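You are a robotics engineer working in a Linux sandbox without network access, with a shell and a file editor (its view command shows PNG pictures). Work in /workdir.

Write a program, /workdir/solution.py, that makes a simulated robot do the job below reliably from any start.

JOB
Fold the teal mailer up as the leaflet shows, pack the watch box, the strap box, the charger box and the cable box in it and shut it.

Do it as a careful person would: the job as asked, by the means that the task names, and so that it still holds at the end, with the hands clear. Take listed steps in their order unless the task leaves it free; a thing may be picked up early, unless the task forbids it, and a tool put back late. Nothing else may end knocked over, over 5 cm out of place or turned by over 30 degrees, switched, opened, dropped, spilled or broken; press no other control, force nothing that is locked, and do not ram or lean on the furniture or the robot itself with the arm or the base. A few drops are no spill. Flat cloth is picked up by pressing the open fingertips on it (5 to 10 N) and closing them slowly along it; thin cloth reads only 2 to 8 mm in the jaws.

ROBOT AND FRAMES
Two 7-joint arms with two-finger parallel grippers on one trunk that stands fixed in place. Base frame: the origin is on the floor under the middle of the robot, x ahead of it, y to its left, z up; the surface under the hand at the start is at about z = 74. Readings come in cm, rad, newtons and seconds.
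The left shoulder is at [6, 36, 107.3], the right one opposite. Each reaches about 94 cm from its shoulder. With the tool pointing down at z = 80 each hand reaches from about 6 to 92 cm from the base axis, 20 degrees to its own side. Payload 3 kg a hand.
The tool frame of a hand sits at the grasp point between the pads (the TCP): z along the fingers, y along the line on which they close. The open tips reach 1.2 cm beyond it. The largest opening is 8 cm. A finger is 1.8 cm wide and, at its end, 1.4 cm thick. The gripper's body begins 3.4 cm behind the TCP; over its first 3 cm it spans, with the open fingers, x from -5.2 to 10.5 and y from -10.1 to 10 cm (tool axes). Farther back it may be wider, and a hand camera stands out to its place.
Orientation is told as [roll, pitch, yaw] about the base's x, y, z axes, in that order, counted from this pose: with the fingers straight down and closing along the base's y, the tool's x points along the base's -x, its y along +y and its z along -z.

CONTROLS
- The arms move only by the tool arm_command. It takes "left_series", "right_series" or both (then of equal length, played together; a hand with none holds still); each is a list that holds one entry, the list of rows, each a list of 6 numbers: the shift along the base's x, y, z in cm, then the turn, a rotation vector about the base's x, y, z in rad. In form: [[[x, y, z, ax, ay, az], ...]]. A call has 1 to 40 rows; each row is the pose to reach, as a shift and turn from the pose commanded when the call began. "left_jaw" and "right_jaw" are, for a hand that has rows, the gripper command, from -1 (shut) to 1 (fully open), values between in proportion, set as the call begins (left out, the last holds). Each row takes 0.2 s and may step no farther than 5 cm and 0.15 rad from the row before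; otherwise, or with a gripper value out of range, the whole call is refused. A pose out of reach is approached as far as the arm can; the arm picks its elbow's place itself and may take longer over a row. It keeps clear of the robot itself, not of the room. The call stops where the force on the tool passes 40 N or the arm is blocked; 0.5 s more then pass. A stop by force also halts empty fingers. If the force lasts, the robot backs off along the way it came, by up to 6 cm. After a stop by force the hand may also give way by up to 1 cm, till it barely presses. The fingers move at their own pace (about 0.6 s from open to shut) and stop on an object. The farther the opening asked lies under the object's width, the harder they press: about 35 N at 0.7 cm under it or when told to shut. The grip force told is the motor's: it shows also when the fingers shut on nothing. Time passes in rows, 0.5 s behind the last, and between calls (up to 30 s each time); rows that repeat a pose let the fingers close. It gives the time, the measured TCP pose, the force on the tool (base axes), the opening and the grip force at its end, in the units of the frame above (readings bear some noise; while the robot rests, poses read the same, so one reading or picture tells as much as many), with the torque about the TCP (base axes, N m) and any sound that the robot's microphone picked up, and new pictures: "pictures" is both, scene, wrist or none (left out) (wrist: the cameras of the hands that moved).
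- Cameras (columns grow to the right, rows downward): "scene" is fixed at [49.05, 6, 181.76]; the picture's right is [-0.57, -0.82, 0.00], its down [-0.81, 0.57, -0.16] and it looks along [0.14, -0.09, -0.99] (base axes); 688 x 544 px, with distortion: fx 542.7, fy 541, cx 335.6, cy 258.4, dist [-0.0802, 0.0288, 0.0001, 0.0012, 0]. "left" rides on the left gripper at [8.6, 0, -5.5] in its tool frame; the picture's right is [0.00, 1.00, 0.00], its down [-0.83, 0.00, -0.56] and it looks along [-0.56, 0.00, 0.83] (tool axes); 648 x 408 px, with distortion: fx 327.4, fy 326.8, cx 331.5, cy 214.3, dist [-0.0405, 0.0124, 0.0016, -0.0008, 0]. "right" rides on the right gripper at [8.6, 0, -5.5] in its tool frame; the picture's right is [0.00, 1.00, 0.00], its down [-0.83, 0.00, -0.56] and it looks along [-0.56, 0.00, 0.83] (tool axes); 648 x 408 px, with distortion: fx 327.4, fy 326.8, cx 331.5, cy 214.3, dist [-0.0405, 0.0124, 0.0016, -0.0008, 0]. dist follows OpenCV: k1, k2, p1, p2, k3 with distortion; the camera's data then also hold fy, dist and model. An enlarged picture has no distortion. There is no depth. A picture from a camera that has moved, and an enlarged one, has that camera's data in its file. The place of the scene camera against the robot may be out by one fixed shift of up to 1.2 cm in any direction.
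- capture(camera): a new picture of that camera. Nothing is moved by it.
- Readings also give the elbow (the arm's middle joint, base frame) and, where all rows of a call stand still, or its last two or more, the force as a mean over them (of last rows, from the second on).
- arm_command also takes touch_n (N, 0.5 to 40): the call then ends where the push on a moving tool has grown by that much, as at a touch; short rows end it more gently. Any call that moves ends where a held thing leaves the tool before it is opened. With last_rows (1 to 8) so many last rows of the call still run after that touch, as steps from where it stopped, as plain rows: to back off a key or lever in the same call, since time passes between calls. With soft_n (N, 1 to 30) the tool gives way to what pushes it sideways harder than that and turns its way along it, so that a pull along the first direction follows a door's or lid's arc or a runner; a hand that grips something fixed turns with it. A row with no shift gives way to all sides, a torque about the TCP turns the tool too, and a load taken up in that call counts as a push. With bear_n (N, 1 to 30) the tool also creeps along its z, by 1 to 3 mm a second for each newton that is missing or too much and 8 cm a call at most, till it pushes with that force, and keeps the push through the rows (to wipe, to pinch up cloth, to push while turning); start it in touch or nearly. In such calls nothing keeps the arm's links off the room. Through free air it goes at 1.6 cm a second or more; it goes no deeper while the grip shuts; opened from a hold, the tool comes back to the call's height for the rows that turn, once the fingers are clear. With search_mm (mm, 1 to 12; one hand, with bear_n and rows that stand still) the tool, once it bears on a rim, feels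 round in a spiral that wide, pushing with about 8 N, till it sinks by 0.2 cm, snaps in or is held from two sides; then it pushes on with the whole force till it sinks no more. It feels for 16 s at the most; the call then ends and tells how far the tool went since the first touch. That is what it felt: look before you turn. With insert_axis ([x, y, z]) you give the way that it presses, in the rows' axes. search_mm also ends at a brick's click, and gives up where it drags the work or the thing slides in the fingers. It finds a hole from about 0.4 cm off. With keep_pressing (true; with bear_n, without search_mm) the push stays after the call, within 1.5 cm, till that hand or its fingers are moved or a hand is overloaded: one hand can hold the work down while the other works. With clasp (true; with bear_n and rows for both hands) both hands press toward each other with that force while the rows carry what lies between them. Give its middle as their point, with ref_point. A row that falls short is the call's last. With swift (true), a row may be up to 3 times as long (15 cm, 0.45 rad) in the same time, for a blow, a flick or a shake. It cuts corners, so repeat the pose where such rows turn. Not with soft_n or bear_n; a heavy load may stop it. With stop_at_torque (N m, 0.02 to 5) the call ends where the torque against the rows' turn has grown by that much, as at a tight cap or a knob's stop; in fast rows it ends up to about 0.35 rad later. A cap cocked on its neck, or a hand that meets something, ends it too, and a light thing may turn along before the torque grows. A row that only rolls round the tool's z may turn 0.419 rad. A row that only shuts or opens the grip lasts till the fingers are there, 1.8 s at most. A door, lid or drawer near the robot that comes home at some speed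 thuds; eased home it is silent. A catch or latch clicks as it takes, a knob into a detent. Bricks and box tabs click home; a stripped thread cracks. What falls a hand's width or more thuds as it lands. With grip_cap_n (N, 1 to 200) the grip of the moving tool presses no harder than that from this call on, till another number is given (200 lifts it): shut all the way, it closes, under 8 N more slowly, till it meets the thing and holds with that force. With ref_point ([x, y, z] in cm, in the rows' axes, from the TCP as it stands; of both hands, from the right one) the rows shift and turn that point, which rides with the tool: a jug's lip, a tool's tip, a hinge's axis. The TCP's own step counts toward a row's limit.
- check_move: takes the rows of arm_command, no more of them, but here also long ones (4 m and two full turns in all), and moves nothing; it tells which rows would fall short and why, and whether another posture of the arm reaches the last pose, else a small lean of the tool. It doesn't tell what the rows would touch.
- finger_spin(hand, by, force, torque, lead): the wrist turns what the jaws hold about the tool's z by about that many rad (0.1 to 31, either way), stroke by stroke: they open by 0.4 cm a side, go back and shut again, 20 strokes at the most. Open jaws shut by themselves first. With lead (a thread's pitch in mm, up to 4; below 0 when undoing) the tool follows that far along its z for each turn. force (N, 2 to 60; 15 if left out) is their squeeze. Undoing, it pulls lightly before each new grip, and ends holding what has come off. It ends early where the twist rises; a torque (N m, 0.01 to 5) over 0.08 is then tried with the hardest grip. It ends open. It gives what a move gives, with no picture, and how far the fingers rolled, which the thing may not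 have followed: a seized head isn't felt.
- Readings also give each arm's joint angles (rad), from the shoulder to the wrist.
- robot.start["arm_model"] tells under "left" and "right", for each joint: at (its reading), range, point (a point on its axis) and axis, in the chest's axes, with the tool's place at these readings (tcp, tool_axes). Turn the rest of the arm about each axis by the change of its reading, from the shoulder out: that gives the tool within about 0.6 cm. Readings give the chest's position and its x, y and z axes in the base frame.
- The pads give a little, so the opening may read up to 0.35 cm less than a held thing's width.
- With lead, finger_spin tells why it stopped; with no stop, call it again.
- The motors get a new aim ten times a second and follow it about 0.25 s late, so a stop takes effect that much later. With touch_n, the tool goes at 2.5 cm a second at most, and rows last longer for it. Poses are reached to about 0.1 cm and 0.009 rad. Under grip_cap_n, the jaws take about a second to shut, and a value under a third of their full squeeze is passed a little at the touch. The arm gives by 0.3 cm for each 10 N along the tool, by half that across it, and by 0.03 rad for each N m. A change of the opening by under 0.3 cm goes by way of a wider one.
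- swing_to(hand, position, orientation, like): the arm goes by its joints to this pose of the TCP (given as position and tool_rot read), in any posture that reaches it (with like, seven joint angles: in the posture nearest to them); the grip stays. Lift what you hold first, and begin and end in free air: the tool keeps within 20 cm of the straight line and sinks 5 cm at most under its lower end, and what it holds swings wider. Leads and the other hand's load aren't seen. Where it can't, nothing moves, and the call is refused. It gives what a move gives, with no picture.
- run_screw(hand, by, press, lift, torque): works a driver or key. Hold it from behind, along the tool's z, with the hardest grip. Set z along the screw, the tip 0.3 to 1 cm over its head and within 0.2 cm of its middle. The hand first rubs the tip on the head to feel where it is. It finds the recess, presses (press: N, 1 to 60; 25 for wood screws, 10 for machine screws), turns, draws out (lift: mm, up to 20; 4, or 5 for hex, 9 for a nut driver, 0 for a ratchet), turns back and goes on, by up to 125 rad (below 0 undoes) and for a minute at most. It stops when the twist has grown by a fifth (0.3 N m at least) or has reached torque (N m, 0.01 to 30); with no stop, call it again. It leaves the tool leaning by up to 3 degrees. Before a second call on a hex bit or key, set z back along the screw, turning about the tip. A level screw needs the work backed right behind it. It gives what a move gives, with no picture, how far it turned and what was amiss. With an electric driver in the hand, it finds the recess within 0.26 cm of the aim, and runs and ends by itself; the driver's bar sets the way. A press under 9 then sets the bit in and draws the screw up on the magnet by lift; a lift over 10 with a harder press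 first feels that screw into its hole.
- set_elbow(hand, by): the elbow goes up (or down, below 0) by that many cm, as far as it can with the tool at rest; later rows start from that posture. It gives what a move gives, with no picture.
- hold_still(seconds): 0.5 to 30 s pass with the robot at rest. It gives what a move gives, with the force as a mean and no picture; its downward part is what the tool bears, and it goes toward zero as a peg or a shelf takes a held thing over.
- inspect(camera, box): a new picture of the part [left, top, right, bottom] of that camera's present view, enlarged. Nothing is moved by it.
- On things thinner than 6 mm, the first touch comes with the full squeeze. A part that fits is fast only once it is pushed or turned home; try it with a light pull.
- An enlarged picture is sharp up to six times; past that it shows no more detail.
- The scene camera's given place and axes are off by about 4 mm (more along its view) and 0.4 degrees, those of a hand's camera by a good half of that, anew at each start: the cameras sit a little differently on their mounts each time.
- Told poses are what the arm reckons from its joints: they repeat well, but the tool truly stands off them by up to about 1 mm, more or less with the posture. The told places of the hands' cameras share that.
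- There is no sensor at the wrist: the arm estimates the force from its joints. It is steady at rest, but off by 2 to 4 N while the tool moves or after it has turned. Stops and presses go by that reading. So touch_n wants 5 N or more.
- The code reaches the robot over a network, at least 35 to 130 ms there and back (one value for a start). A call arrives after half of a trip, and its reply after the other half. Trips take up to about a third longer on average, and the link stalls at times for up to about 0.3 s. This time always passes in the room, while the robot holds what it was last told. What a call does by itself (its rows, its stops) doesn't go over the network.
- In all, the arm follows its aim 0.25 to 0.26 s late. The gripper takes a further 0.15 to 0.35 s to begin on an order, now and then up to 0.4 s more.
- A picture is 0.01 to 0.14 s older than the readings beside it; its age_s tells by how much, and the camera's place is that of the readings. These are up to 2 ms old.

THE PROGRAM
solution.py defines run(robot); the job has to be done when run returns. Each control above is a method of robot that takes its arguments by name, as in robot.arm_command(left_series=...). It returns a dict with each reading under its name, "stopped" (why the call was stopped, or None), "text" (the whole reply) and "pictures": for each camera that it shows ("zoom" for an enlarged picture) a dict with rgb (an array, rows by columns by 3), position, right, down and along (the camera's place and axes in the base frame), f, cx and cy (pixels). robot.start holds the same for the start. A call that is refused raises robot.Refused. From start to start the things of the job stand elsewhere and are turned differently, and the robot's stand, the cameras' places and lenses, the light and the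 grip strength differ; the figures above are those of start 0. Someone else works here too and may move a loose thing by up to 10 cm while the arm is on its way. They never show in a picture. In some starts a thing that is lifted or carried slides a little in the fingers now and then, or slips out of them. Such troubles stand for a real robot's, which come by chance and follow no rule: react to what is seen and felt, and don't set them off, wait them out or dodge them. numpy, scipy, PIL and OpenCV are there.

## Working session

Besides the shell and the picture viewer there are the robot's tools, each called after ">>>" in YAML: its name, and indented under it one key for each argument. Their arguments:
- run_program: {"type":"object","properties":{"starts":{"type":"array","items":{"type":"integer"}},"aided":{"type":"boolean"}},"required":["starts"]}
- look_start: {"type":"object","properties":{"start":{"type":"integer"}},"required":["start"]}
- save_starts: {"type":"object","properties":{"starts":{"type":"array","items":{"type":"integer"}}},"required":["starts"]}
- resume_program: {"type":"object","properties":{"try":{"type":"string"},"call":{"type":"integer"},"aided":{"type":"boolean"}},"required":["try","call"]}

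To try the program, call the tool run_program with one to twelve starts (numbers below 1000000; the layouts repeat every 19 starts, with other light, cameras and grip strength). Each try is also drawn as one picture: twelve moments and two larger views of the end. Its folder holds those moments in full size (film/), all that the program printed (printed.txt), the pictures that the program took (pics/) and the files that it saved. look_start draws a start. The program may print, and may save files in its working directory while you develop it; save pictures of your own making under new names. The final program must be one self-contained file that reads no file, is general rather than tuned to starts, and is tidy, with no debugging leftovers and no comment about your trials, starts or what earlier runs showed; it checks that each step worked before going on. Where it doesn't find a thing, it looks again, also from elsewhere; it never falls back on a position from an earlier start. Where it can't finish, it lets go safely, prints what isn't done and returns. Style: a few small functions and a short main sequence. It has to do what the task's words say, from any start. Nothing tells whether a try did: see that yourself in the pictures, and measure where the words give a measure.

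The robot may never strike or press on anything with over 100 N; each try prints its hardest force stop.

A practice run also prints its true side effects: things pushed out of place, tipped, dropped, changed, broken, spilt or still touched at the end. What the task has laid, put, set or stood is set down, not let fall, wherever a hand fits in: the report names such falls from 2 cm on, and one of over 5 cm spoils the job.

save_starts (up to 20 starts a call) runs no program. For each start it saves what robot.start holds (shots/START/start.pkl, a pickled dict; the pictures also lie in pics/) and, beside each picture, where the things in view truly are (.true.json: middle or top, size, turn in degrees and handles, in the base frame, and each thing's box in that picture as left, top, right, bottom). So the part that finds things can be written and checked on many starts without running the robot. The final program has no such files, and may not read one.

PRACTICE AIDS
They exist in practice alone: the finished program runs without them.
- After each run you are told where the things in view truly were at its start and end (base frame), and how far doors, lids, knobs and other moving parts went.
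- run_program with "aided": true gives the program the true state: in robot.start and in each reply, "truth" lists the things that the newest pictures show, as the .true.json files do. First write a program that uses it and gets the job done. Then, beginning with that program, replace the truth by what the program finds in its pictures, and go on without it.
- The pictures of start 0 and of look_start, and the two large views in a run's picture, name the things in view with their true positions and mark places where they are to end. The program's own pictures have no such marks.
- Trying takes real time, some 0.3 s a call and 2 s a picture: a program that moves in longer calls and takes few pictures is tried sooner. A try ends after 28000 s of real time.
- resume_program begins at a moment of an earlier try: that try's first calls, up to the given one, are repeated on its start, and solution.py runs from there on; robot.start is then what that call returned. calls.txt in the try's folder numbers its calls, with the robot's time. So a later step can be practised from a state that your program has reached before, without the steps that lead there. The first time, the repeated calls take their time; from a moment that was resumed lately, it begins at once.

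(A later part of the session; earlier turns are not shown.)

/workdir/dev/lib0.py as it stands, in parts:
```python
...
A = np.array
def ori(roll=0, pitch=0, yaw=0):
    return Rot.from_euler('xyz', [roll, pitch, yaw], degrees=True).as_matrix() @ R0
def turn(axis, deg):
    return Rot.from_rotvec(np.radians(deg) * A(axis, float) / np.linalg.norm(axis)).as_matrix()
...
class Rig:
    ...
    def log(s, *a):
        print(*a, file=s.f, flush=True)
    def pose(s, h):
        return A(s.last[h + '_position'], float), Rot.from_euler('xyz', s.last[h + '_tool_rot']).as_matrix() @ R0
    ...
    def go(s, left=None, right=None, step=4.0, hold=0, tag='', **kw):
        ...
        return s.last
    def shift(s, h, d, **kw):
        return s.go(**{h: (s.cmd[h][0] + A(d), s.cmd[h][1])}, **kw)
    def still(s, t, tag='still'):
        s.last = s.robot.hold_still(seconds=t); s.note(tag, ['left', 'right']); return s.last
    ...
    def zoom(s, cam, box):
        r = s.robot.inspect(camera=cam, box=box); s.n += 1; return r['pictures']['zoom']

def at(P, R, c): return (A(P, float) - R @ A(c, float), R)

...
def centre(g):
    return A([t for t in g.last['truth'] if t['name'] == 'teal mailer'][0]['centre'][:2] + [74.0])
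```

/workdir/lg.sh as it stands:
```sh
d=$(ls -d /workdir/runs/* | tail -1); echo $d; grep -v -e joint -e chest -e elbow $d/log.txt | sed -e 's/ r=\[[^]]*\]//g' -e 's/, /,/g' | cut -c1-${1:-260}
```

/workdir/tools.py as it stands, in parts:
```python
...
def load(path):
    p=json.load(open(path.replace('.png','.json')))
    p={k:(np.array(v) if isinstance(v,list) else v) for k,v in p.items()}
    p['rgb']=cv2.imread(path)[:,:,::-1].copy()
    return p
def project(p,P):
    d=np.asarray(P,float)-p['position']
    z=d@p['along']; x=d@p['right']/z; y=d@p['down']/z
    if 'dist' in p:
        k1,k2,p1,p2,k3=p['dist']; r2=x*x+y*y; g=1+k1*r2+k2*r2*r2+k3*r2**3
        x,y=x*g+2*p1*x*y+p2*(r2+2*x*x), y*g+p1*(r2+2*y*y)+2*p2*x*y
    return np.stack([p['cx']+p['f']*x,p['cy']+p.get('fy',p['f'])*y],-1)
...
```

>>> resume_program:
  try: "021_start0"
  call: 13
  aided: true

```text
start 0: the program ran to its end; ended at 136 s after 24 calls; force stops 0; side effects: post box is still touched; picture: runs/022_start0/film.png
truly, at the start (base frame, cm): teal mailer middle [60.5, 3.0, 74.1], turned -90.0 degrees; watch box middle [68.0, 39.3, 74.9], turned 104.0 degrees; teal mailer inside top [60.9, 3.0, 74.3], turned -90.0 degrees; strap box middle [69.9, 27.1, 74.8], turned 104.0 degrees; charger box middle [76.2, -34.9, 74.9], turned -120.0 degrees; cable box middle [55.4, -30.4, 74.8], turned 123.0 degrees; teal mailer left inner wall middle [60.5, 21.7, 74.1], turned to 0.0 degrees (shut 90.0, open 0.0); teal mailer left wall top middle [60.5, 18.5, 74.1], turned to 0.0 degrees (shut 90.0, open 0.0); teal mailer left outer wall middle [60.5, 15.3, 74.1], turned to -0.0 degrees (shut 90.0, open 0.0); teal mailer left back ear middle [68.9, 14.5, 74.1], turned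 to 0.0 degrees (shut 90.0, open 0.0); teal mailer right inner wall middle [60.5, -15.7, 74.1], turned to 0.0 degrees (shut 90.0, open 0.0); teal mailer left front ear middle [52.1, 14.5, 74.1], turned to -0.0 degrees (shut 90.0, open 0.0); teal mailer right wall top middle [60.5, -12.5, 74.1], turned to 0.0 degrees (shut 90.0, open 0.0); teal mailer right front ear middle [52.1, -8.5, 74.1], turned to -0.0 degrees (shut 90.0, open 0.0); teal mailer left lid wing middle [77.5, 13.3, 74.1], turned to 0.0 degrees (shut 90.0, open 0.0); teal mailer right outer wall middle [60.5, -9.3, 74.1], turned to -0.0 degrees (shut 90.0, open 0.0)
truly, at the end (base frame, cm): teal mailer middle [60.6, 3.1, 74.1], turned -90.0 degrees; watch box middle [68.0, 39.3, 74.9], turned 104.0 degrees; teal mailer inside top [61.0, 3.1, 74.3], turned -90.0 degrees; strap box middle [69.9, 27.1, 74.8], turned 104.0 degrees; charger box middle [76.2, -34.9, 74.9], turned -120.0 degrees; teal mailer right inner wall middle [60.6, -11.7, 77.7], turned to 1.4 degrees (shut 90.0, open 0.0); teal mailer right wall top middle [60.6, -12.0, 74.5], turned to 94.2 degrees (shut 90.0, open 0.0); teal mailer right outer wall middle [60.6, -9.1, 74.1], turned to 0.0 degrees (shut 90.0, open 0.0); teal mailer front wall middle [52.1, 3.1, 74.2], turned to 0.1 degrees (shut 90.0, open 0.0); teal mailer back wall middle [69.2, 3.1, 74.1], turned to 0.0 degrees (shut 90.0, open 0.0); teal mailer right front ear middle [52.2, -8.4, 74.2], turned to 0.0 degrees (shut 90.0, open 0.0); teal mailer left outer wall middle [60.6, 15.4, 74.2], turned to 0.0 degrees (shut 90.0, open 0.0); teal mailer right back ear middle [69.1, -8.3, 74.2], turned to 0.0 degrees (shut 90.0, open 0.0); teal mailer left front ear middle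 [52.2, 14.6, 74.2], turned to 0.0 degrees (shut 90.0, open 0.0); teal mailer left back ear middle [69.0, 14.6, 74.2], turned to 0.0 degrees (shut 90.0, open 0.0); teal mailer left wall top middle [60.6, 18.6, 74.2], turned to -0.0 degrees (shut 90.0, open 0.0)
truly, parts that move: teal mailer left inner wall turns from 90 (shut) to 0 (open) degrees: 0 at the start, 0 to 0 on the way, 0 at the end; teal mailer left wall top turns from 90 (shut) to 0 (open) degrees: 0 at the start, 0 to 0 on the way, -0 at the end; teal mailer left outer wall turns from 90 (shut) to 0 (open) degrees: -0 at the start, -0 to 0.1 on the way, 0 at the end; teal mailer left back ear turns from 90 (shut) to 0 (open) degrees: 0 at the start, 0 to 0 on the way, 0 at the end; teal mailer right inner wall turns from 90 (shut) to 0 (open) degrees: 0 at the start, 0 to 14.8 on the way, 1.4 at the end; teal mailer left front ear turns from 90 (shut) to 0 (open) degrees: -0 at the start, -0 to -0 on the way, 0 at the end; teal mailer right wall top turns from 90 (shut) to 0 (open) degrees: 0 at the start, 0 to 157.6 on the way, 94.2 at the end; teal mailer right front ear turns from 90 (shut) to 0 (open) degrees: -0 at the start, -0 to -0 on the way, 0 at the end
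```

```bash
cd /workdir; sh lg.sh | sed -e 's/L p=.* R p/R p/'
```

```text
/workdir/runs/022_start0
#1 away t=24.6 R p=[60.57,-16.61,80.51] F=[-1.7,2.2,0.1] w=0.0 || Rin=1 Rtop=35 Rout=1 M=60.6,3.2,-90
#2 away t=26.6 R p=[60.59,-19.55,79.56] F=[-2.9,0.3,-0.6] w=0.0 || Rin=1 Rtop=35 Rout=1 M=60.6,3.2,-90
#3 still t=37.2 R p=[60.59,-19.55,79.56] F=[-2.8,0.6,-1.4] w=0.0 || Rin=1 Rtop=35 Rout=1 M=60.6,3.2,-90
#4 in t=38.3 R p=[60.62,-19.35,77.71] F=[-1.6,0.8,-1.7] w=0.0 || Rin=1 Rtop=35 Rout=1 M=60.6,3.2,-90
#5 in t=39.8 R p=[60.64,-17.15,76.51] F=[-0.9,0.8,0.4] w=0.0 || Rin=1 Rtop=35 Rout=1 M=60.6,3.2,-90
#6 arc90 t=41.8 R p=[60.62,-13.34,78.75] F=[-0.1,-3.3,-0.4] w=0.0 || Rin=8 Rtop=74 Rout=12 M=60.6,3.2,-90
#7 back35 t=43.7 R p=[60.58,-16.95,76.85] F=[-1.2,-0.7,-2.2] w=0.0 || Rin=1 Rtop=38 Rout=1 M=60.6,3.2,-90
#8 still t=47.3 R p=[60.58,-16.95,76.84] F=[-1.6,-0.8,-1.5] w=0.0 || Rin=1 Rtop=38 Rout=1 M=60.6,3.2,-90
#9 arc110 t=49.5 R p=[60.65,-11.85,78.5] F=[0.6,-3.9,0.0] w=0.0 || Rin=9 Rtop=100 Rout=12 M=60.6,3.2,-90
#10 back45 t=51.7 R p=[60.58,-16.47,77.46] F=[-2.2,1.9,-1.1] w=0.0 || Rin=1 Rtop=50 Rout=1 M=60.6,3.2,-90
#11 still t=55.2 R p=[60.58,-16.47,77.46] F=[-2.3,2.0,-0.9] w=0.0 || Rin=1 Rtop=50 Rout=1 M=60.6,3.2,-90
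#12 arc130 t=57.4 R p=[60.65,-10.48,77.77] F=[-1.1,-2.2,-0.5] w=0.0 || Rin=6 Rtop=132 Rout=4 M=60.6,3.2,-90
#13 back60 t=59.6 R p=[60.65,-15.49,78.16] F=[-1.8,-0.9,-1.1] w=0.0 || Rin=1 Rtop=68 Rout=1 M=60.6,3.2,-90
#14 still t=63.2 R p=[60.65,-15.49,78.16] F=[-1.9,-0.9,-1.3] w=0.0 || Rin=1 Rtop=68 Rout=1 M=60.6,3.2,-90
#15 arc150 t=65.5 R p=[60.63,-9.39,76.58] F=[-1.0,-1.2,1.4] w=0.0 || Rin=9 Rtop=158 M=60.6,3.2,-90
#16 back70 t=67.7 R p=[60.63,-14.81,78.53] F=[-0.1,-0.6,-0.4] w=0.0 || Rin=2 Rtop=83 M=60.6,3.2,-90
#17 still t=71.3 R p=[60.63,-14.81,78.53] F=[-0.7,-0.7,-0.7] w=0.0 || Rin=2 Rtop=83 M=60.6,3.2,-90
#18 arc150 t=73.5 R p=[60.61,-9.45,76.57] F=[-0.5,-4.2,2.3] w=0.0 || Rin=9 Rtop=158 M=60.6,3.2,-90
#19 still t=89.0 R p=[60.59,-9.41,76.57] F=[0.4,-3.8,2.7] w=0.0 || Rin=10 Rtop=157 M=60.6,3.2,-90
#20 back70 t=91.2 R p=[60.59,-14.82,78.48] F=[-1.6,-0.9,-1.5] w=0.0 || Rin=2 Rtop=94 M=60.6,3.2,-90
#21 still t=94.8 R p=[60.59,-14.82,78.48] F=[-1.5,-0.8,-1.3] w=0.0 || Rin=2 Rtop=94 M=60.6,3.2,-90
#22 still t=105.3 R p=[60.59,-14.82,78.48] F=[-1.3,-1.0,-1.6] w=0.0 || Rin=2 Rtop=94 M=60.6,3.2,-90
#23 still t=136.0 R p=[60.59,-14.82,78.48] F=[-1.7,-0.8,-1.8] w=0.0 || Rin=1 Rtop=94 M=60.6,3.1,-90
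```

```bash
cd /workdir
cat > dev/e2.py <<'EOF'

def main(g):
    C = centre(g); X, Y, Z = np.eye(3)
    RR = ori(yaw=-90); toe = (0.9, 0, 1.22)
    def arc(psi, r=4.5):
        return at(C + [0, -15.1 - r * np.cos(np.radians(psi)), .14 + r * np.sin(np.radians(psi))], turn(X, 50) @ RR, toe)
    g.shift('right', [0, -6, -2], step=1, hold=3, tag='-')
    now = 30
    g.go(right=arc(now, 7), tag='-'); g.go(right=arc(now), tag='-', step=1)
    for top, back, wait in ((125, 45, 0), (125, 45, 5), (125, 45, 10), (125, 45, 15), (125, 45, 30), (125, 45, 60), (125, 45, 120), (150, 45, 0), (150, 45, 30)):
        g.go(right=[arc(p) for p in np.linspace(now, top, 8)], step=2, hold=1, tag=f'arc{top}')
        w = wait
        while w > 0: g.still(min(w, 30), tag='-'); w -= 30
        g.go(right=[arc(p) for p in np.linspace(top, back, 8)], step=2, hold=3, tag=f'back after {wait}')
        now = back
    g.still(30); g.still(30)
EOF
cat dev/lib0.py dev/e2.py > solution.py
```

```text
(no output)
```

>>> resume_program:
  try: "021_start0"
  call: 13
  aided: true

```text
start 0: the program ran to its end; ended at 402 s after 34 calls; force stops 0; side effects: post box is still touched; picture: runs/023_start0/film.png
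truly, at the start (base frame, cm): teal mailer middle [60.5, 3.0, 74.1], turned -90.0 degrees; watch box middle [68.0, 39.3, 74.9], turned 104.0 degrees; teal mailer inside top [60.9, 3.0, 74.3], turned -90.0 degrees; strap box middle [69.9, 27.1, 74.8], turned 104.0 degrees; charger box middle [76.2, -34.9, 74.9], turned -120.0 degrees; cable box middle [55.4, -30.4, 74.8], turned 123.0 degrees; teal mailer left inner wall middle [60.5, 21.7, 74.1], turned to 0.0 degrees (shut 90.0, open 0.0); teal mailer left wall top middle [60.5, 18.5, 74.1], turned to 0.0 degrees (shut 90.0, open 0.0); teal mailer left outer wall middle [60.5, 15.3, 74.1], turned to -0.0 degrees (shut 90.0, open 0.0); teal mailer left back ear middle [68.9, 14.5, 74.1], turned to 0.0 degrees (shut 90.0, open 0.0); teal mailer right inner wall middle [60.5, -15.7, 74.1], turned to 0.0 degrees (shut 90.0, open 0.0); teal mailer left front ear middle [52.1, 14.5, 74.1], turned to -0.0 degrees (shut 90.0, open 0.0); teal mailer right wall top middle [60.5, -12.5, 74.1], turned to 0.0 degrees (shut 90.0, open 0.0); teal mailer right front ear middle [52.1, -8.5, 74.1], turned to -0.0 degrees (shut 90.0, open 0.0); teal mailer left lid wing middle [77.5, 13.3, 74.1], turned to 0.0 degrees (shut 90.0, open 0.0); teal mailer right outer wall middle [60.5, -9.3, 74.1], turned to -0.0 degrees (shut 90.0, open 0.0)
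truly, at the end (base frame, cm): teal mailer middle [60.6, 3.2, 74.1], turned -90.0 degrees; watch box middle [68.0, 39.3, 74.9], turned 104.0 degrees; teal mailer inside top [61.0, 3.2, 74.3], turned -90.0 degrees; strap box middle [69.9, 27.1, 74.8], turned 104.0 degrees; charger box middle [76.2, -34.9, 74.9], turned -120.0 degrees; teal mailer right inner wall middle [60.6, -11.5, 77.8], turned to 1.4 degrees (shut 90.0, open 0.0); teal mailer right wall top middle [60.6, -11.9, 74.7], turned to 94.4 degrees (shut 90.0, open 0.0); teal mailer front wall middle [52.1, 3.2, 74.2], turned to 0.1 degrees (shut 90.0, open 0.0); teal mailer right outer wall middle [60.6, -9.1, 74.2], turned to 1.9 degrees (shut 90.0, open 0.0); teal mailer back wall middle [69.2, 3.2, 74.1], turned to 0.0 degrees (shut 90.0, open 0.0); teal mailer left outer wall middle [60.6, 15.4, 74.2], turned to 0.0 degrees (shut 90.0, open 0.0); teal mailer right front ear middle [52.2, -8.3, 74.2], turned to 0.0 degrees (shut 90.0, open 0.0); teal mailer right back ear middle [69.0, -8.3, 74.2], turned to 0.0 degrees (shut 90.0, open 0.0); teal mailer left front ear middle [52.2, 14.6, 74.2], turned to 0.0 degrees (shut 90.0, open 0.0); teal mailer left wall top middle [60.6, 18.7, 74.2], turned to -0.0 degrees (shut 90.0, open 0.0); teal mailer left inner wall middle [60.6, 21.8, 74.2], turned to -0.0 degrees (shut 90.0, open 0.0)
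truly, parts that move: teal mailer left inner wall turns from 90 (shut) to 0 (open) degrees: 0 at the start, 0 to 0 on the way, -0 at the end; teal mailer left wall top turns from 90 (shut) to 0 (open) degrees: 0 at the start, 0 to 0 on the way, -0 at the end; teal mailer left outer wall turns from 90 (shut) to 0 (open) degrees: -0 at the start, -0 to 0.1 on the way, 0 at the end; teal mailer left back ear turns from 90 (shut) to 0 (open) degrees: 0 at the start, 0 to 0 on the way, 0 at the end; teal mailer right inner wall turns from 90 (shut) to 0 (open) degrees: 0 at the start, 0 to 10.9 on the way, 1.4 at the end; teal mailer left front ear turns from 90 (shut) to 0 (open) degrees: -0 at the start, -0 to -0 on the way, 0 at the end; teal mailer right wall top turns from 90 (shut) to 0 (open) degrees: 0 at the start, 0 to 157.6 on the way, 94.4 at the end; teal mailer right front ear turns from 90 (shut) to 0 (open) degrees: -0 at the start, -0 to -0 on the way, 0 at the end
```

```bash
cd /workdir; sh lg.sh | sed -e 's/L p=.* R p/R p/' | grep -v ' - t='
```

```text
/workdir/runs/023_start0
#4 arc125 t=29.7 R p=[60.67,-10.77,77.98] F=[-1.5,-3.4,-0.6] w=0.0 || Rin=6 Rtop=125 Rout=8 M=60.6,3.2,-90
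#5 back after 0 t=31.9 R p=[60.54,-16.47,77.44] F=[-0.4,0.1,-1.1] w=0.0 || Rin=1 Rtop=63 Rout=5 M=60.6,3.2,-90
#6 arc125 t=33.7 R p=[60.66,-10.84,77.98] F=[-2.7,-5.4,-0.7] w=0.0 || Rin=6 Rtop=125 Rout=9 M=60.6,3.2,-90
#8 back after 5 t=41.4 R p=[60.61,-16.46,77.46] F=[-1.7,-0.7,-1.5] w=0.0 || Rin=1 Rtop=73 Rout=5 M=60.6,3.2,-90
#9 arc125 t=43.2 R p=[60.66,-10.79,77.94] F=[0.2,-3.4,-2.0] w=0.0 || Rin=5 Rtop=127 Rout=9 M=60.6,3.2,-90
#11 back after 10 t=56.0 R p=[60.59,-16.43,77.4] F=[-0.8,-1.4,-0.5] w=0.0 || Rin=1 Rtop=75 Rout=5 M=60.6,3.2,-90
#12 arc125 t=57.7 R p=[60.62,-10.85,78.0] F=[-1.9,-4.2,0.5] w=0.0 || Rin=5 Rtop=125 Rout=7 M=60.6,3.2,-90
#14 back after 15 t=75.5 R p=[60.63,-16.47,77.43] F=[-1.3,-0.3,-2.0] w=0.0 || Rin=1 Rtop=75 Rout=4 M=60.6,3.2,-90
#15 arc125 t=77.3 R p=[60.61,-10.81,77.99] F=[-1.7,-3.9,-1.0] w=0.0 || Rin=5 Rtop=125 Rout=7 M=60.6,3.2,-90
#17 back after 30 t=110.0 R p=[60.6,-16.48,77.42] F=[-1.6,-0.1,-0.3] w=0.0 || Rin=2 Rtop=75 Rout=4 M=60.6,3.2,-90
#18 arc125 t=111.8 R p=[60.61,-10.79,77.98] F=[-1.5,-2.2,-1.8] w=0.0 || Rin=5 Rtop=125 Rout=7 M=60.6,3.2,-90
#21 back after 60 t=175.1 R p=[60.59,-16.47,77.48] F=[-2.2,0.5,-1.3] w=0.0 || Rin=1 Rtop=75 Rout=4 M=60.6,3.2,-90
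#22 arc125 t=176.9 R p=[60.62,-10.75,77.95] F=[-1.4,-2.5,-0.1] w=0.0 || Rin=5 Rtop=126 Rout=7 M=60.6,3.2,-90
#27 back after 120 t=301.3 R p=[60.65,-16.45,77.4] F=[-1.6,-0.5,-1.6] w=0.0 || Rin=1 Rtop=75 Rout=4 M=60.6,3.2,-90
#28 arc150 t=303.3 R p=[60.65,-9.43,76.61] F=[-0.5,-3.2,1.5] w=0.0 || Rin=9 Rtop=158 M=60.6,3.2,-90
#29 back after 0 t=305.7 R p=[60.62,-16.48,77.44] F=[0.0,0.1,-2.5] w=0.0 || Rin=1 Rtop=83 Rout=2 M=60.6,3.2,-90
#30 arc150 t=307.6 R p=[60.66,-9.43,76.59] F=[-1.6,-4.3,2.9] w=0.0 || Rin=9 Rtop=158 M=60.6,3.2,-90
#32 back after 30 t=340.6 R p=[60.59,-16.51,77.45] F=[-4.4,-0.1,-1.8] w=0.0 || Rin=2 Rtop=94 Rout=2 M=60.6,3.2,-90
#33 still t=371.2 R p=[60.59,-16.52,77.45] F=[-4.0,-0.2,-1.2] w=0.0 || Rin=2 Rtop=94 Rout=2 M=60.6,3.2,-90
#34 still t=401.7 R p=[60.6,-16.52,77.45] F=[-3.2,-1.2,-1.2] w=0.0 || Rin=1 Rtop=94 Rout=2 M=60.6,3.2,-90
```

```bash
cd /workdir
ls runs/002_start0/pics runs/003_start0/pics runs/004_start0/pics runs/005_start0/pics | grep -v json; cat mont.py; cat tools.py
```

```text
runs/002_start0/pics:
000_left.png
000_right.png
000_scene.png
001_left.png
001_right.png
001_scene.png
002_zoom.png
003_zoom.png
004_zoom.png
005_zoom.png
006_zoom.png

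runs/003_start0/pics:
000_left.png
000_right.png
000_scene.png
001_scene.png
002_zoom.png
003_zoom.png
004_zoom.png
005_zoom.png
006_zoom.png
007_zoom.png
008_zoom.png
009_zoom.png
010_zoom.png
014_left.png
015_right.png
016_scene.png

runs/004_start0/pics:
000_left.png
000_right.png
000_scene.png
003_zoom.png
016_zoom.png
020_zoom.png
023_left.png
028_left.png

runs/005_start0/pics:
020_zoom.png
025_left.png
030_left.png
import sys,cv2,glob,numpy as np,os
# usage: mont.py run cols width pattern...
run=sorted(glob.glob('runs/*'))[-1] if sys.argv[1]=='last' else glob.glob('runs/%s*'%sys.argv[1])[0]
cols=int(sys.argv[2]); W=int(sys.argv[3])
fs=[]
for p in sys.argv[4:]: fs+=sorted(glob.glob(os.path.join(run,p)))
fs=[f for f in fs if not os.path.basename(f).startswith('000_')]
ims=[]
for f in fs:
    im=cv2.imread(f); im=cv2.resize(im,(W,int(im.shape[0]*W/im.shape[1])),interpolation=cv2.INTER_AREA)
    cv2.putText(im,os.path.basename(f)[:-4],(4,16),0,.55,(0,255,255),2); ims.append(im)
rows=[]
for i in range(0,len(ims),cols):
    r=ims[i:i+cols]; H=max(x.shape[0] for x in r)
    r=[np.pad(x,((0,H-x.shape[0]),(0,0),(0,0))) for x in r]
    while len(r)<cols: r.append(np.zeros_like(r[0]))
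    rows.append(np.hstack(r))
cv2.imwrite('view/a.png',np.vstack(rows)); print(len(ims))
import cv2, json, numpy as np, glob
def load(path):
    p=json.load(open(path.replace('.png','.json')))
    p={k:(np.array(v) if isinstance(v,list) else v) for k,v in p.items()}
    p['rgb']=cv2.imread(path)[:,:,::-1].copy()
    return p
def project(p,P):
    d=np.asarray(P,float)-p['position']
    z=d@p['along']; x=d@p['right']/z; y=d@p['down']/z
    if 'dist' in p:
        k1,k2,p1,p2,k3=p['dist']; r2=x*x+y*y; g=1+k1*r2+k2*r2*r2+k3*r2**3
        x,y=x*g+2*p1*x*y+p2*(r2+2*x*x), y*g+p1*(r2+2*y*y)+2*p2*x*y
    return np.stack([p['cx']+p['f']*x,p['cy']+p.get('fy',p['f'])*y],-1)
def ortho(p,x0,x1,y0,y1,z,s):
    xs=x1-(np.arange(int((x1-x0)*s)))/s; ys=y1-(np.arange(int((y1-y0)*s)))/s
    X,Y=np.meshgrid(xs,ys,indexing='ij')
    uv=project(p,np.stack([X,Y,np.full_like(X,z)],-1)).astype(np.float32)
    h,w=p['rgb'].shape[:2]
    m=np.minimum(np.minimum(uv[...,0],w-1-uv[...,0]),np.minimum(uv[...,1],h-1-uv[...,1]))
    return cv2.remap(p['rgb'],uv[...,0],uv[...,1],cv2.INTER_LINEAR),m
```

```bash
cd /workdir; python3 mont.py 002 3 520 'pics/00[2-6]_zoom.png' 'pics/001_left.png'; cat runs/002_start0/solution.py | tail -20
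```

```text
6
import numpy as np, json, pickle
def run(robot):
    s = robot.start
    print(json.dumps(s.get('truth')))
    r = robot.arm_command(left_series=[[[-1.5*i, 3*i, 0, 0,0,0] for i in range(1,11)]], right_series=[[[-0.5*i, -3*i, 0, 0,0,0] for i in range(1,11)]], pictures='both')
    print(r['text'])
    print(json.dumps(r.get('truth')))
    robot.inspect(camera='scene', box=[0,0,290,240])
    robot.inspect(camera='scene', box=[20,80,130,180])
    robot.inspect(camera='scene', box=[80,50,190,150])
    robot.inspect(camera='scene', box=[140,20,250,120])
    robot.inspect(camera='scene', box=[190,150,430,390])
```

View /workdir/view/a.png

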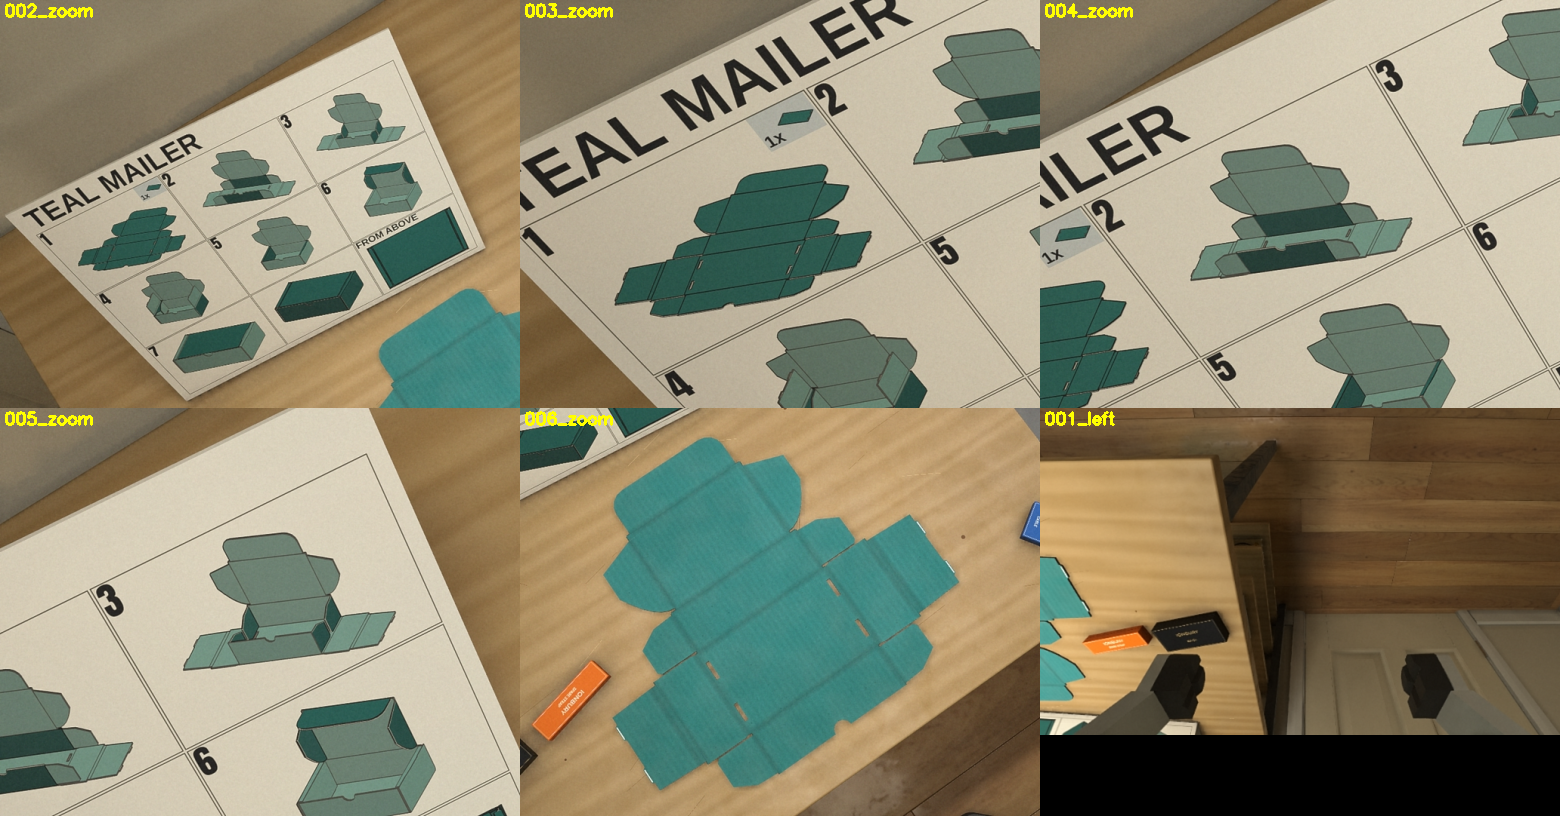

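```bash
cd /workdir; cat > dev/e2.py <<'EOF'

def main(g):
    X, Y, Z = np.eye(3)
    g.go(left=(A([50, 55, 100.]), ori()), tag='away')
    cam = g.robot.start['pictures']['scene']
    P = A([52, 8, 100.])
    def px(P):
        d = P - cam['position']; return cam['cx'] + cam['f'] * (d @ cam['right']) / (d @ cam['along']), cam['cy'] + cam['f'] * (d @ cam['down']) / (d @ cam['along'])
    for yaw, jaw in ((0, 1), (-90, 1), (-90, -1), (-180, -1)):
        if yaw == -180: R = turn(X, 88) @ ori(yaw=-150); yaw = -150
        R = turn(X, 88) @ ori(yaw=yaw)
        g.go(right=(P, R), right_jaw=jaw, tag='pose', hold=3)
        u, v = px(P - 9 * Y)
        g.zoom('scene', [int(u - 110), int(v - 100), int(u + 110), int(v + 100)])
        g.log('POSE', json.dumps([g.pose('right')[0].tolist(), g.pose('right')[1].tolist()]))
EOF
cat dev/lib0.py dev/e2.py > solution.py
```

```text
(no output)
```

>>> run_program:
  starts: [0]

```text
start 0: the program ran to its end; ended at 18 s after 9 calls; force stops 0; side effects: none; picture: runs/024_start0/film.png
truly, at the start (base frame, cm): teal mailer middle [60.5, 3.0, 74.1], turned -90.0 degrees; watch box middle [68.0, 39.3, 74.9], turned 104.0 degrees; teal mailer inside top [60.9, 3.0, 74.3], turned -90.0 degrees; strap box middle [69.9, 27.1, 74.8], turned 104.0 degrees; charger box middle [76.2, -34.9, 74.9], turned -120.0 degrees; cable box middle [55.4, -30.4, 74.8], turned 123.0 degrees; teal mailer left inner wall middle [60.5, 21.7, 74.1], turned to 0.0 degrees (shut 90.0, open 0.0); teal mailer left wall top middle [60.5, 18.5, 74.1], turned to 0.0 degrees (shut 90.0, open 0.0); teal mailer left outer wall middle [60.5, 15.3, 74.1], turned to -0.0 degrees (shut 90.0, open 0.0); teal mailer left back ear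 middle [68.9, 14.5, 74.1], turned to 0.0 degrees (shut 90.0, open 0.0); teal mailer right inner wall middle [60.5, -15.7, 74.1], turned to 0.0 degrees (shut 90.0, open 0.0); teal mailer left front ear middle [52.1, 14.5, 74.1], turned to -0.0 degrees (shut 90.0, open 0.0); teal mailer right wall top middle [60.5, -12.5, 74.1], turned to 0.0 degrees (shut 90.0, open 0.0); teal mailer right front ear middle [52.1, -8.5, 74.1], turned to -0.0 degrees (shut 90.0, open 0.0); teal mailer left lid wing middle [77.5, 13.3, 74.1], turned to 0.0 degrees (shut 90.0, open 0.0); teal mailer right outer wall middle [60.5, -9.3, 74.1], turned to -0.0 degrees (shut 90.0, open 0.0)
truly, at the end (base frame, cm): teal mailer middle [60.5, 3.0, 74.1], turned -90.0 degrees; watch box middle [68.0, 39.3, 74.9], turned 104.0 degrees; teal mailer inside top [60.9, 3.0, 74.3], turned -90.0 degrees; strap box middle [69.9, 27.1, 74.8], turned 104.0 degrees; charger box middle [76.2, -34.9, 74.9], turned -120.0 degrees; teal mailer front wall middle [52.0, 3.0, 74.1], turned to 0.0 degrees (shut 90.0, open 0.0); teal mailer left front ear middle [52.1, 14.5, 74.1], turned to -0.0 degrees (shut 90.0, open 0.0); teal mailer left outer wall middle [60.5, 15.3, 74.1], turned to -0.0 degrees (shut 90.0, open 0.0); teal mailer left wall top middle [60.5, 18.5, 74.1], turned to 0.0 degrees (shut 90.0, open 0.0); teal mailer left inner wall middle [60.5, 21.7, 74.1], turned to 0.0 degrees (shut 90.0, open 0.0); teal mailer back wall middle [69.1, 3.0, 74.1], turned to -0.0 degrees (shut 90.0, open 0.0); teal mailer left back ear middle [68.9, 14.5, 74.1], turned to 0.0 degrees (shut 90.0, open 0.0); teal mailer right outer wall middle [60.5, -9.3, 74.1], turned to -0.0 degrees (shut 90.0, open 0.0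); teal mailer right wall top middle [60.5, -12.5, 74.1], turned to 0.0 degrees (shut 90.0, open 0.0); teal mailer right back ear middle [68.9, -8.5, 74.1], turned to 0.0 degrees (shut 90.0, open 0.0); teal mailer right inner wall middle [60.5, -15.7, 74.1], turned to 0.0 degrees (shut 90.0, open 0.0)
truly, parts that move: teal mailer left inner wall turns from 90 (shut) to 0 (open) degrees: 0 at the start, 0 to 0 on the way, 0 at the end; teal mailer left wall top turns from 90 (shut) to 0 (open) degrees: 0 at the start, 0 to 0 on the way, 0 at the end; teal mailer left outer wall turns from 90 (shut) to 0 (open) degrees: -0 at the start, -0 to -0 on the way, -0 at the end; teal mailer left back ear turns from 90 (shut) to 0 (open) degrees: 0 at the start, 0 to 0 on the way, 0 at the end; teal mailer right inner wall turns from 90 (shut) to 0 (open) degrees: 0 at the start, 0 to 0 on the way, 0 at the end; teal mailer left front ear turns from 90 (shut) to 0 (open) degrees: -0 at the start, -0 to -0 on the way, -0 at the end; teal mailer right wall top turns from 90 (shut) to 0 (open) degrees: 0 at the start, 0 to 0 on the way, 0 at the end; teal mailer right front ear turns from 90 (shut) to 0 (open) degrees: -0 at the start, -0 to -0 on the way, -0 at the end
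```

```bash
cd /workdir; sh lg.sh | grep -v POSE; cat > dev/handpic.py <<'EOF'
import sys; sys.path.insert(0,'.')
from tools import *
run=sorted(glob.glob('runs/*'))[-1]
poses=[json.loads(l[5:]) for l in open(run+'/log.txt') if l.startswith('POSE')]
fs=sorted(glob.glob(run+'/pics/*zoom.png')); out=[]
for f,(P,R) in list(zip(fs,poses))[:3]:
    p=load(f); P=np.array(P); R=np.array(R); s=20
    side=R[:,0] if abs(R[2,0])<.5 else R[:,1]
    a,b=np.meshgrid(np.arange(-13,13,1/s),np.arange(-26,3,1/s))
    uv=project(p,P+a[...,None]*side+b[...,None]*R[:,2]).astype(np.float32)
    im=cv2.remap(p['rgb'],uv[...,0],uv[...,1],cv2.INTER_LINEAR)[:,:,::-1].copy()
    for k in range(-12,13,2):
        cv2.line(im,((k+13)*s,0),((k+13)*s,8),(0,0,255)); cv2.putText(im,str(k),((k+13)*s-6,20),0,.35,(0,0,255))
        for m in range(-24,3,2): cv2.circle(im,((k+13)*s,(m+26)*s),1,(0,0,255),-1)
    for m in range(-24,3,2): cv2.putText(im,str(m),(0,(m+26)*s+4),0,.35,(0,0,255))
    out.append(im)
cv2.imwrite('view/a.png',np.hstack(out))
EOF
python3 dev/handpic.py
```

```text
/workdir/runs/024_start0
#1 away t=3.0 L p=[49.98,54.99,100.0] F=[-2.6,0.3,0.1] w=7.99 || 
#2 pose t=7.4 R p=[51.93,7.96,99.97] F=[0.3,1.5,-1.4] w=7.99 || 
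#4 pose t=11.8 R p=[51.95,7.99,99.98] F=[-1.0,-1.4,-1.5] w=7.99 || 
#6 pose t=14.1 R p=[51.95,7.99,99.98] F=[-1.0,-1.2,-1.5] w=0.0 || 
#8 pose t=17.8 R p=[52.02,7.99,100.01] F=[0.9,-1.0,-1.7] w=0.0 || 
```

View /workdir/view/a.png

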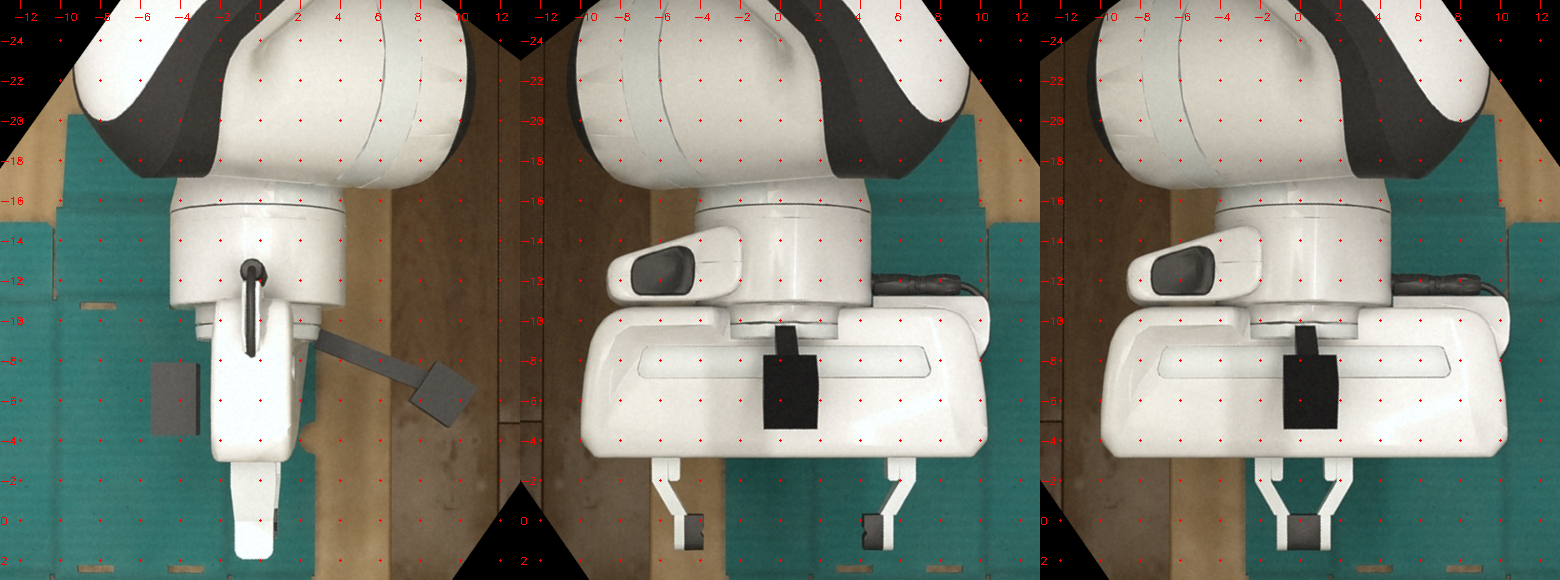

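```bash
cd /workdir
python3 - <<'EOF'
s=open('dev/lib0.py').read()
s=s.replace("    def shift(s, h, d, **kw):","""    def check(s, tag='', **paths):
        ser = {}
        n = max(len(p) for p in paths.values())
        for h, p in paths.items():
            p = p + [p[-1]] * (n - len(p))
            ser[h + '_series'] = [[[*map(float, q - s.cmd[h][0]), *map(float, Rot.from_matrix(R @ s.cmd[h][1].T).as_rotvec())] for q, R in p]]
        try: t = s.robot.check_move(**ser)['text']
        except s.robot.Refused as e: t = 'REFUSED ' + str(e)
        s.n += 1; s.log('CHECK', tag, t.replace('\\n', ' | ')[:600])
    def shift(s, h, d, **kw):""")
s+='''
X, Y, Z = np.eye(3)
def corner(R, w=0):
    c = A([[a, b, 1.22] for a in (-.9, .9) for b in (-1.4 - w / 2, 1.4 + w / 2)])
    return c[np.argmin((c @ R.T)[:, 2])]
'''
open('dev/lib0.py','w').write(s)
EOF
cat > dev/e2.py <<'EOF'

def main(g):
    C = A([58, 0, 74.])
    g.go(right=(A([66, -22, 90.]), ori(yaw=-150)), left=(A([48, 22, 90.]), ori()), left_jaw=-1, right_jaw=-1, tag='pre')
    for Xh, Yh, lean, side, yaw, Yp in ((-2.5, 0, 25, 10, -180, 3), (-2.5, -3, 25, 15, -180, 3), (-2.5, -3, 15, 15, -180, 3), (-2.5, -3, 5, 15, -180, 3), (0, -3, 15, 15, -180, 3), (-2.5, -3, 0, 25, -150, 4), (-2.5, 3, 25, 15, -180, 3)):
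        RH = turn(X, side) @ turn(Y, lean) @ ori(yaw=yaw)
        hp = at(C + [Xh, Yh, .4], RH, corner(RH))
        pp = at(C + [-11.45, Yp, .1], ori(), (-.9, 0, 1.22))
        g.check(f'{Xh} {Yh} lean{lean} side{side} yaw{yaw}', right=[(hp[0] + [0, 0, 5], RH), hp, hp, hp], left=[g.cmd['left'], g.cmd['left'], (pp[0] + [-3, 8, 3], pp[1]), pp])
EOF
cat dev/lib0.py dev/e2.py > solution.py
```

```text
(no output)
```

>>> run_program:
  starts: [0]
  aided: true

```text
start 0: the program ran to its end; ended at 6 s after 8 calls; force stops 0; side effects: none; picture: runs/025_start0/film.png
truly, at the start (base frame, cm): teal mailer middle [60.5, 3.0, 74.1], turned -90.0 degrees; watch box middle [68.0, 39.3, 74.9], turned 104.0 degrees; teal mailer inside top [60.9, 3.0, 74.3], turned -90.0 degrees; strap box middle [69.9, 27.1, 74.8], turned 104.0 degrees; charger box middle [76.2, -34.9, 74.9], turned -120.0 degrees; cable box middle [55.4, -30.4, 74.8], turned 123.0 degrees; teal mailer left inner wall middle [60.5, 21.7, 74.1], turned to 0.0 degrees (shut 90.0, open 0.0); teal mailer left wall top middle [60.5, 18.5, 74.1], turned to 0.0 degrees (shut 90.0, open 0.0); teal mailer left outer wall middle [60.5, 15.3, 74.1], turned to -0.0 degrees (shut 90.0, open 0.0); teal mailer left back ear middle [68.9, 14.5, 74.1], turned to 0.0 degrees (shut 90.0, open 0.0); teal mailer right inner wall middle [60.5, -15.7, 74.1], turned to 0.0 degrees (shut 90.0, open 0.0); teal mailer left front ear middle [52.1, 14.5, 74.1], turned to -0.0 degrees (shut 90.0, open 0.0); teal mailer right wall top middle [60.5, -12.5, 74.1], turned to 0.0 degrees (shut 90.0, open 0.0); teal mailer right front ear middle [52.1, -8.5, 74.1], turned to -0.0 degrees (shut 90.0, open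 0.0); teal mailer left lid wing middle [77.5, 13.3, 74.1], turned to 0.0 degrees (shut 90.0, open 0.0); teal mailer right outer wall middle [60.5, -9.3, 74.1], turned to -0.0 degrees (shut 90.0, open 0.0)
truly, at the end (base frame, cm): teal mailer middle [60.5, 3.0, 74.1], turned -90.0 degrees; watch box middle [68.0, 39.3, 74.9], turned 104.0 degrees; teal mailer inside top [60.9, 3.0, 74.3], turned -90.0 degrees; strap box middle [69.9, 27.1, 74.8], turned 104.0 degrees; charger box middle [76.2, -34.9, 74.9], turned -120.0 degrees; cable box middle [55.4, -30.4, 74.8], turned 123.0 degrees; teal mailer left front ear middle [52.1, 14.5, 74.1], turned to -0.0 degrees (shut 90.0, open 0.0); teal mailer right inner wall middle [60.5, -15.7, 74.1], turned to 0.0 degrees (shut 90.0, open 0.0); teal mailer right wall top middle [60.5, -12.5, 74.1], turned to 0.0 degrees (shut 90.0, open 0.0); teal mailer left inner wall middle [60.5, 21.7, 74.1], turned to 0.0 degrees (shut 90.0, open 0.0); teal mailer left wall top middle [60.5, 18.5, 74.1], turned to 0.0 degrees (shut 90.0, open 0.0); teal mailer right outer wall middle [60.5, -9.3, 74.1], turned to -0.0 degrees (shut 90.0, open 0.0); teal mailer left outer wall middle [60.5, 15.3, 74.1], turned to -0.0 degrees (shut 90.0, open 0.0); teal mailer right back ear middle [68.9, -8.5, 74.1], turned to 0.0 degrees (shut 90.0, open 0.0); teal mailer right lid wing middle [77.5, -7.3, 74.1], turned to 0.0 degrees (shut 90.0, open 0.0); teal mailer right front ear middle [52.1, -8.5, 74.1], turned to -0.0 degrees (shut 90.0, open 0.0)
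truly, parts that move: teal mailer left inner wall turns from 90 (shut) to 0 (open) degrees: 0 at the start, 0 to 0 on the way, 0 at the end; teal mailer left wall top turns from 90 (shut) to 0 (open) degrees: 0 at the start, 0 to 0 on the way, 0 at the end; teal mailer left outer wall turns from 90 (shut) to 0 (open) degrees: -0 at the start, -0 to -0 on the way, -0 at the end; teal mailer left back ear turns from 90 (shut) to 0 (open) degrees: 0 at the start, 0 to 0 on the way, 0 at the end; teal mailer right inner wall turns from 90 (shut) to 0 (open) degrees: 0 at the start, 0 to 0 on the way, 0 at the end; teal mailer left front ear turns from 90 (shut) to 0 (open) degrees: -0 at the start, -0 to -0 on the way, -0 at the end; teal mailer right wall top turns from 90 (shut) to 0 (open) degrees: 0 at the start, 0 to 0 on the way, 0 at the end; teal mailer right front ear turns from 90 (shut) to 0 (open) degrees: -0 at the start, -0 to -0 on the way, -0 at the end
```

```bash
cd /workdir; sh lg.sh 600
```

```text
/workdir/runs/025_start0
```

```bash
cd /workdir; cat runs/025_start0/log.txt | cut -c1-700; cat > lg.sh <<'EOF'
d=$(ls -d /workdir/runs/* | tail -1); echo $d; sed -e 's/ r=\[[^]]*\]//g' -e 's/, /,/g' -e 's/ |[a-z_]*joint[^|]*//g' $d/log.txt | cut -c1-${1:-260}
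EOF
```

```text
#1 pre t=5.7 L p=[47.99, 22.02, 89.96] F=[-0.9, 1.1, -0.7] w=0.0 r=[0.0, 0.1, 0.0] R p=[65.71, -22.0, 90.18] F=[-5.0, -2.4, 1.1] w=0.0 r=[0.1, 0.0, -147.3] |right hand out of reach, approached as far as the arm can: row 24 (row 24: joint 7 at its end (1 is at the shoulder); short by 0.3 cm and 0.052 rad) ||  M=60.5,3.0,-90
CHECK -2.5 0 lean25 side10 yaw-180 right hand would fall short: row 1, 2, 3, 4 (row 1: joint 7 at its end (1 is at the shoulder); short by 27.0 cm and 0.663 rad; another posture of the arm reaches the last pose)
CHECK -2.5 -3 lean25 side15 yaw-180 right hand would fall short: row 1, 2, 3, 4 (row 1: joint 7 at its end (1 is at the shoulder); short by 24.3 cm and 0.681 rad; another posture of the arm reaches the last pose)
CHECK -2.5 -3 lean15 side15 yaw-180 right hand would fall short: row 1, 2, 3, 4 (row 1: joint 7 at its end (1 is at the shoulder); short by 24.5 cm and 0.611 rad; another posture of the arm reaches the last pose)
CHECK -2.5 -3 lean5 side15 yaw-180 right hand would fall short: row 1, 2, 3, 4 (row 1: joint 7 at its end (1 is at the shoulder); short by 24.7 cm and 0.593 rad; another posture of the arm reaches the last pose)
CHECK 0 -3 lean15 side15 yaw-180 right hand would fall short: row 1, 2, 3, 4 (row 1: joint 7 at its end (1 is at the shoulder); short by 23.5 cm and 0.611 rad; another posture of the arm reaches the last pose)
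CHECK -2.5 -3 lean0 side25 yaw-150 right hand would fall short: row 1, 2, 3, 4 (row 1: joint 7 at its end (1 is at the shoulder); short by 23.7 cm and 0.436 rad; another posture of the arm reaches the last pose)
CHECK -2.5 3 lean25 side15 yaw-180 right hand would fall short: row 1, 2, 3, 4 (row 1: joint 7 at its end (1 is at the shoulder); short by 29.5 cm and 0.698 rad; another posture of the arm reaches the last pose)
```

```bash
cd /workdir; sed -i 's/ori(yaw=-150)), left/ori(yaw=150)), left/; s/, -180, /, 180, /g; s/-150, 4/150, 4/' dev/e2.py; cat dev/lib0.py dev/e2.py > solution.py; python3 - <<'EOF'
import pickle
s=pickle.load(open('shots/0/start.pkl','rb'))
import numpy as np
for h in ('left','right'):
    m=s['arm_model'][h]
    print(h, {k:v for k,v in m.items() if k!='joints'})
    for j in m['joints']: print(j)
EOF
```

```text
left {'at': [0.10961, 0.20159, 0.0576, 2.07363, -0.01623, 0.86778, 0.17767], 'range': [[-2.86234, 2.86234], [-1.72788, 1.72788], [-2.86234, 2.86234], [0.10472, 3.03687], [-2.86234, 2.86234], [-0.57596, 3.12414], [-3.64774, 2.07694]], 'point': [[6.0, 36.0, 0.0], [6.0, 36.0, 0.0], [12.29, 35.31, 30.96], [20.26, 33.95, 29.31], [54.36, 28.02, 10.74], [54.36, 28.02, 10.74], [63.01, 26.49, 0.03]], 'axis': [[0.0, 0.0, -1.0], [0.1093, 0.994, 0.0], [-0.1991, 0.0219, -0.9797], [0.1652, 0.9862, -0.0115], [-0.7505, 0.1333, 0.6473], [0.1757, 0.9845, 0.0009], [0.0009, -0.0011, 1.0]], 'slides': [False, False, False, False, False, False, False], 'tcp': [63.0, 26.5, -9.97], 'tool_axes': [[-1.0, -0.001, 0.0009], [-0.001, 1.0, 0.0011], [-0.0009, 0.0011, -1.0]]}Traceback (most recent call last):
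  File "<stdin>", line 7, in <module>
KeyError: 'joints'
```

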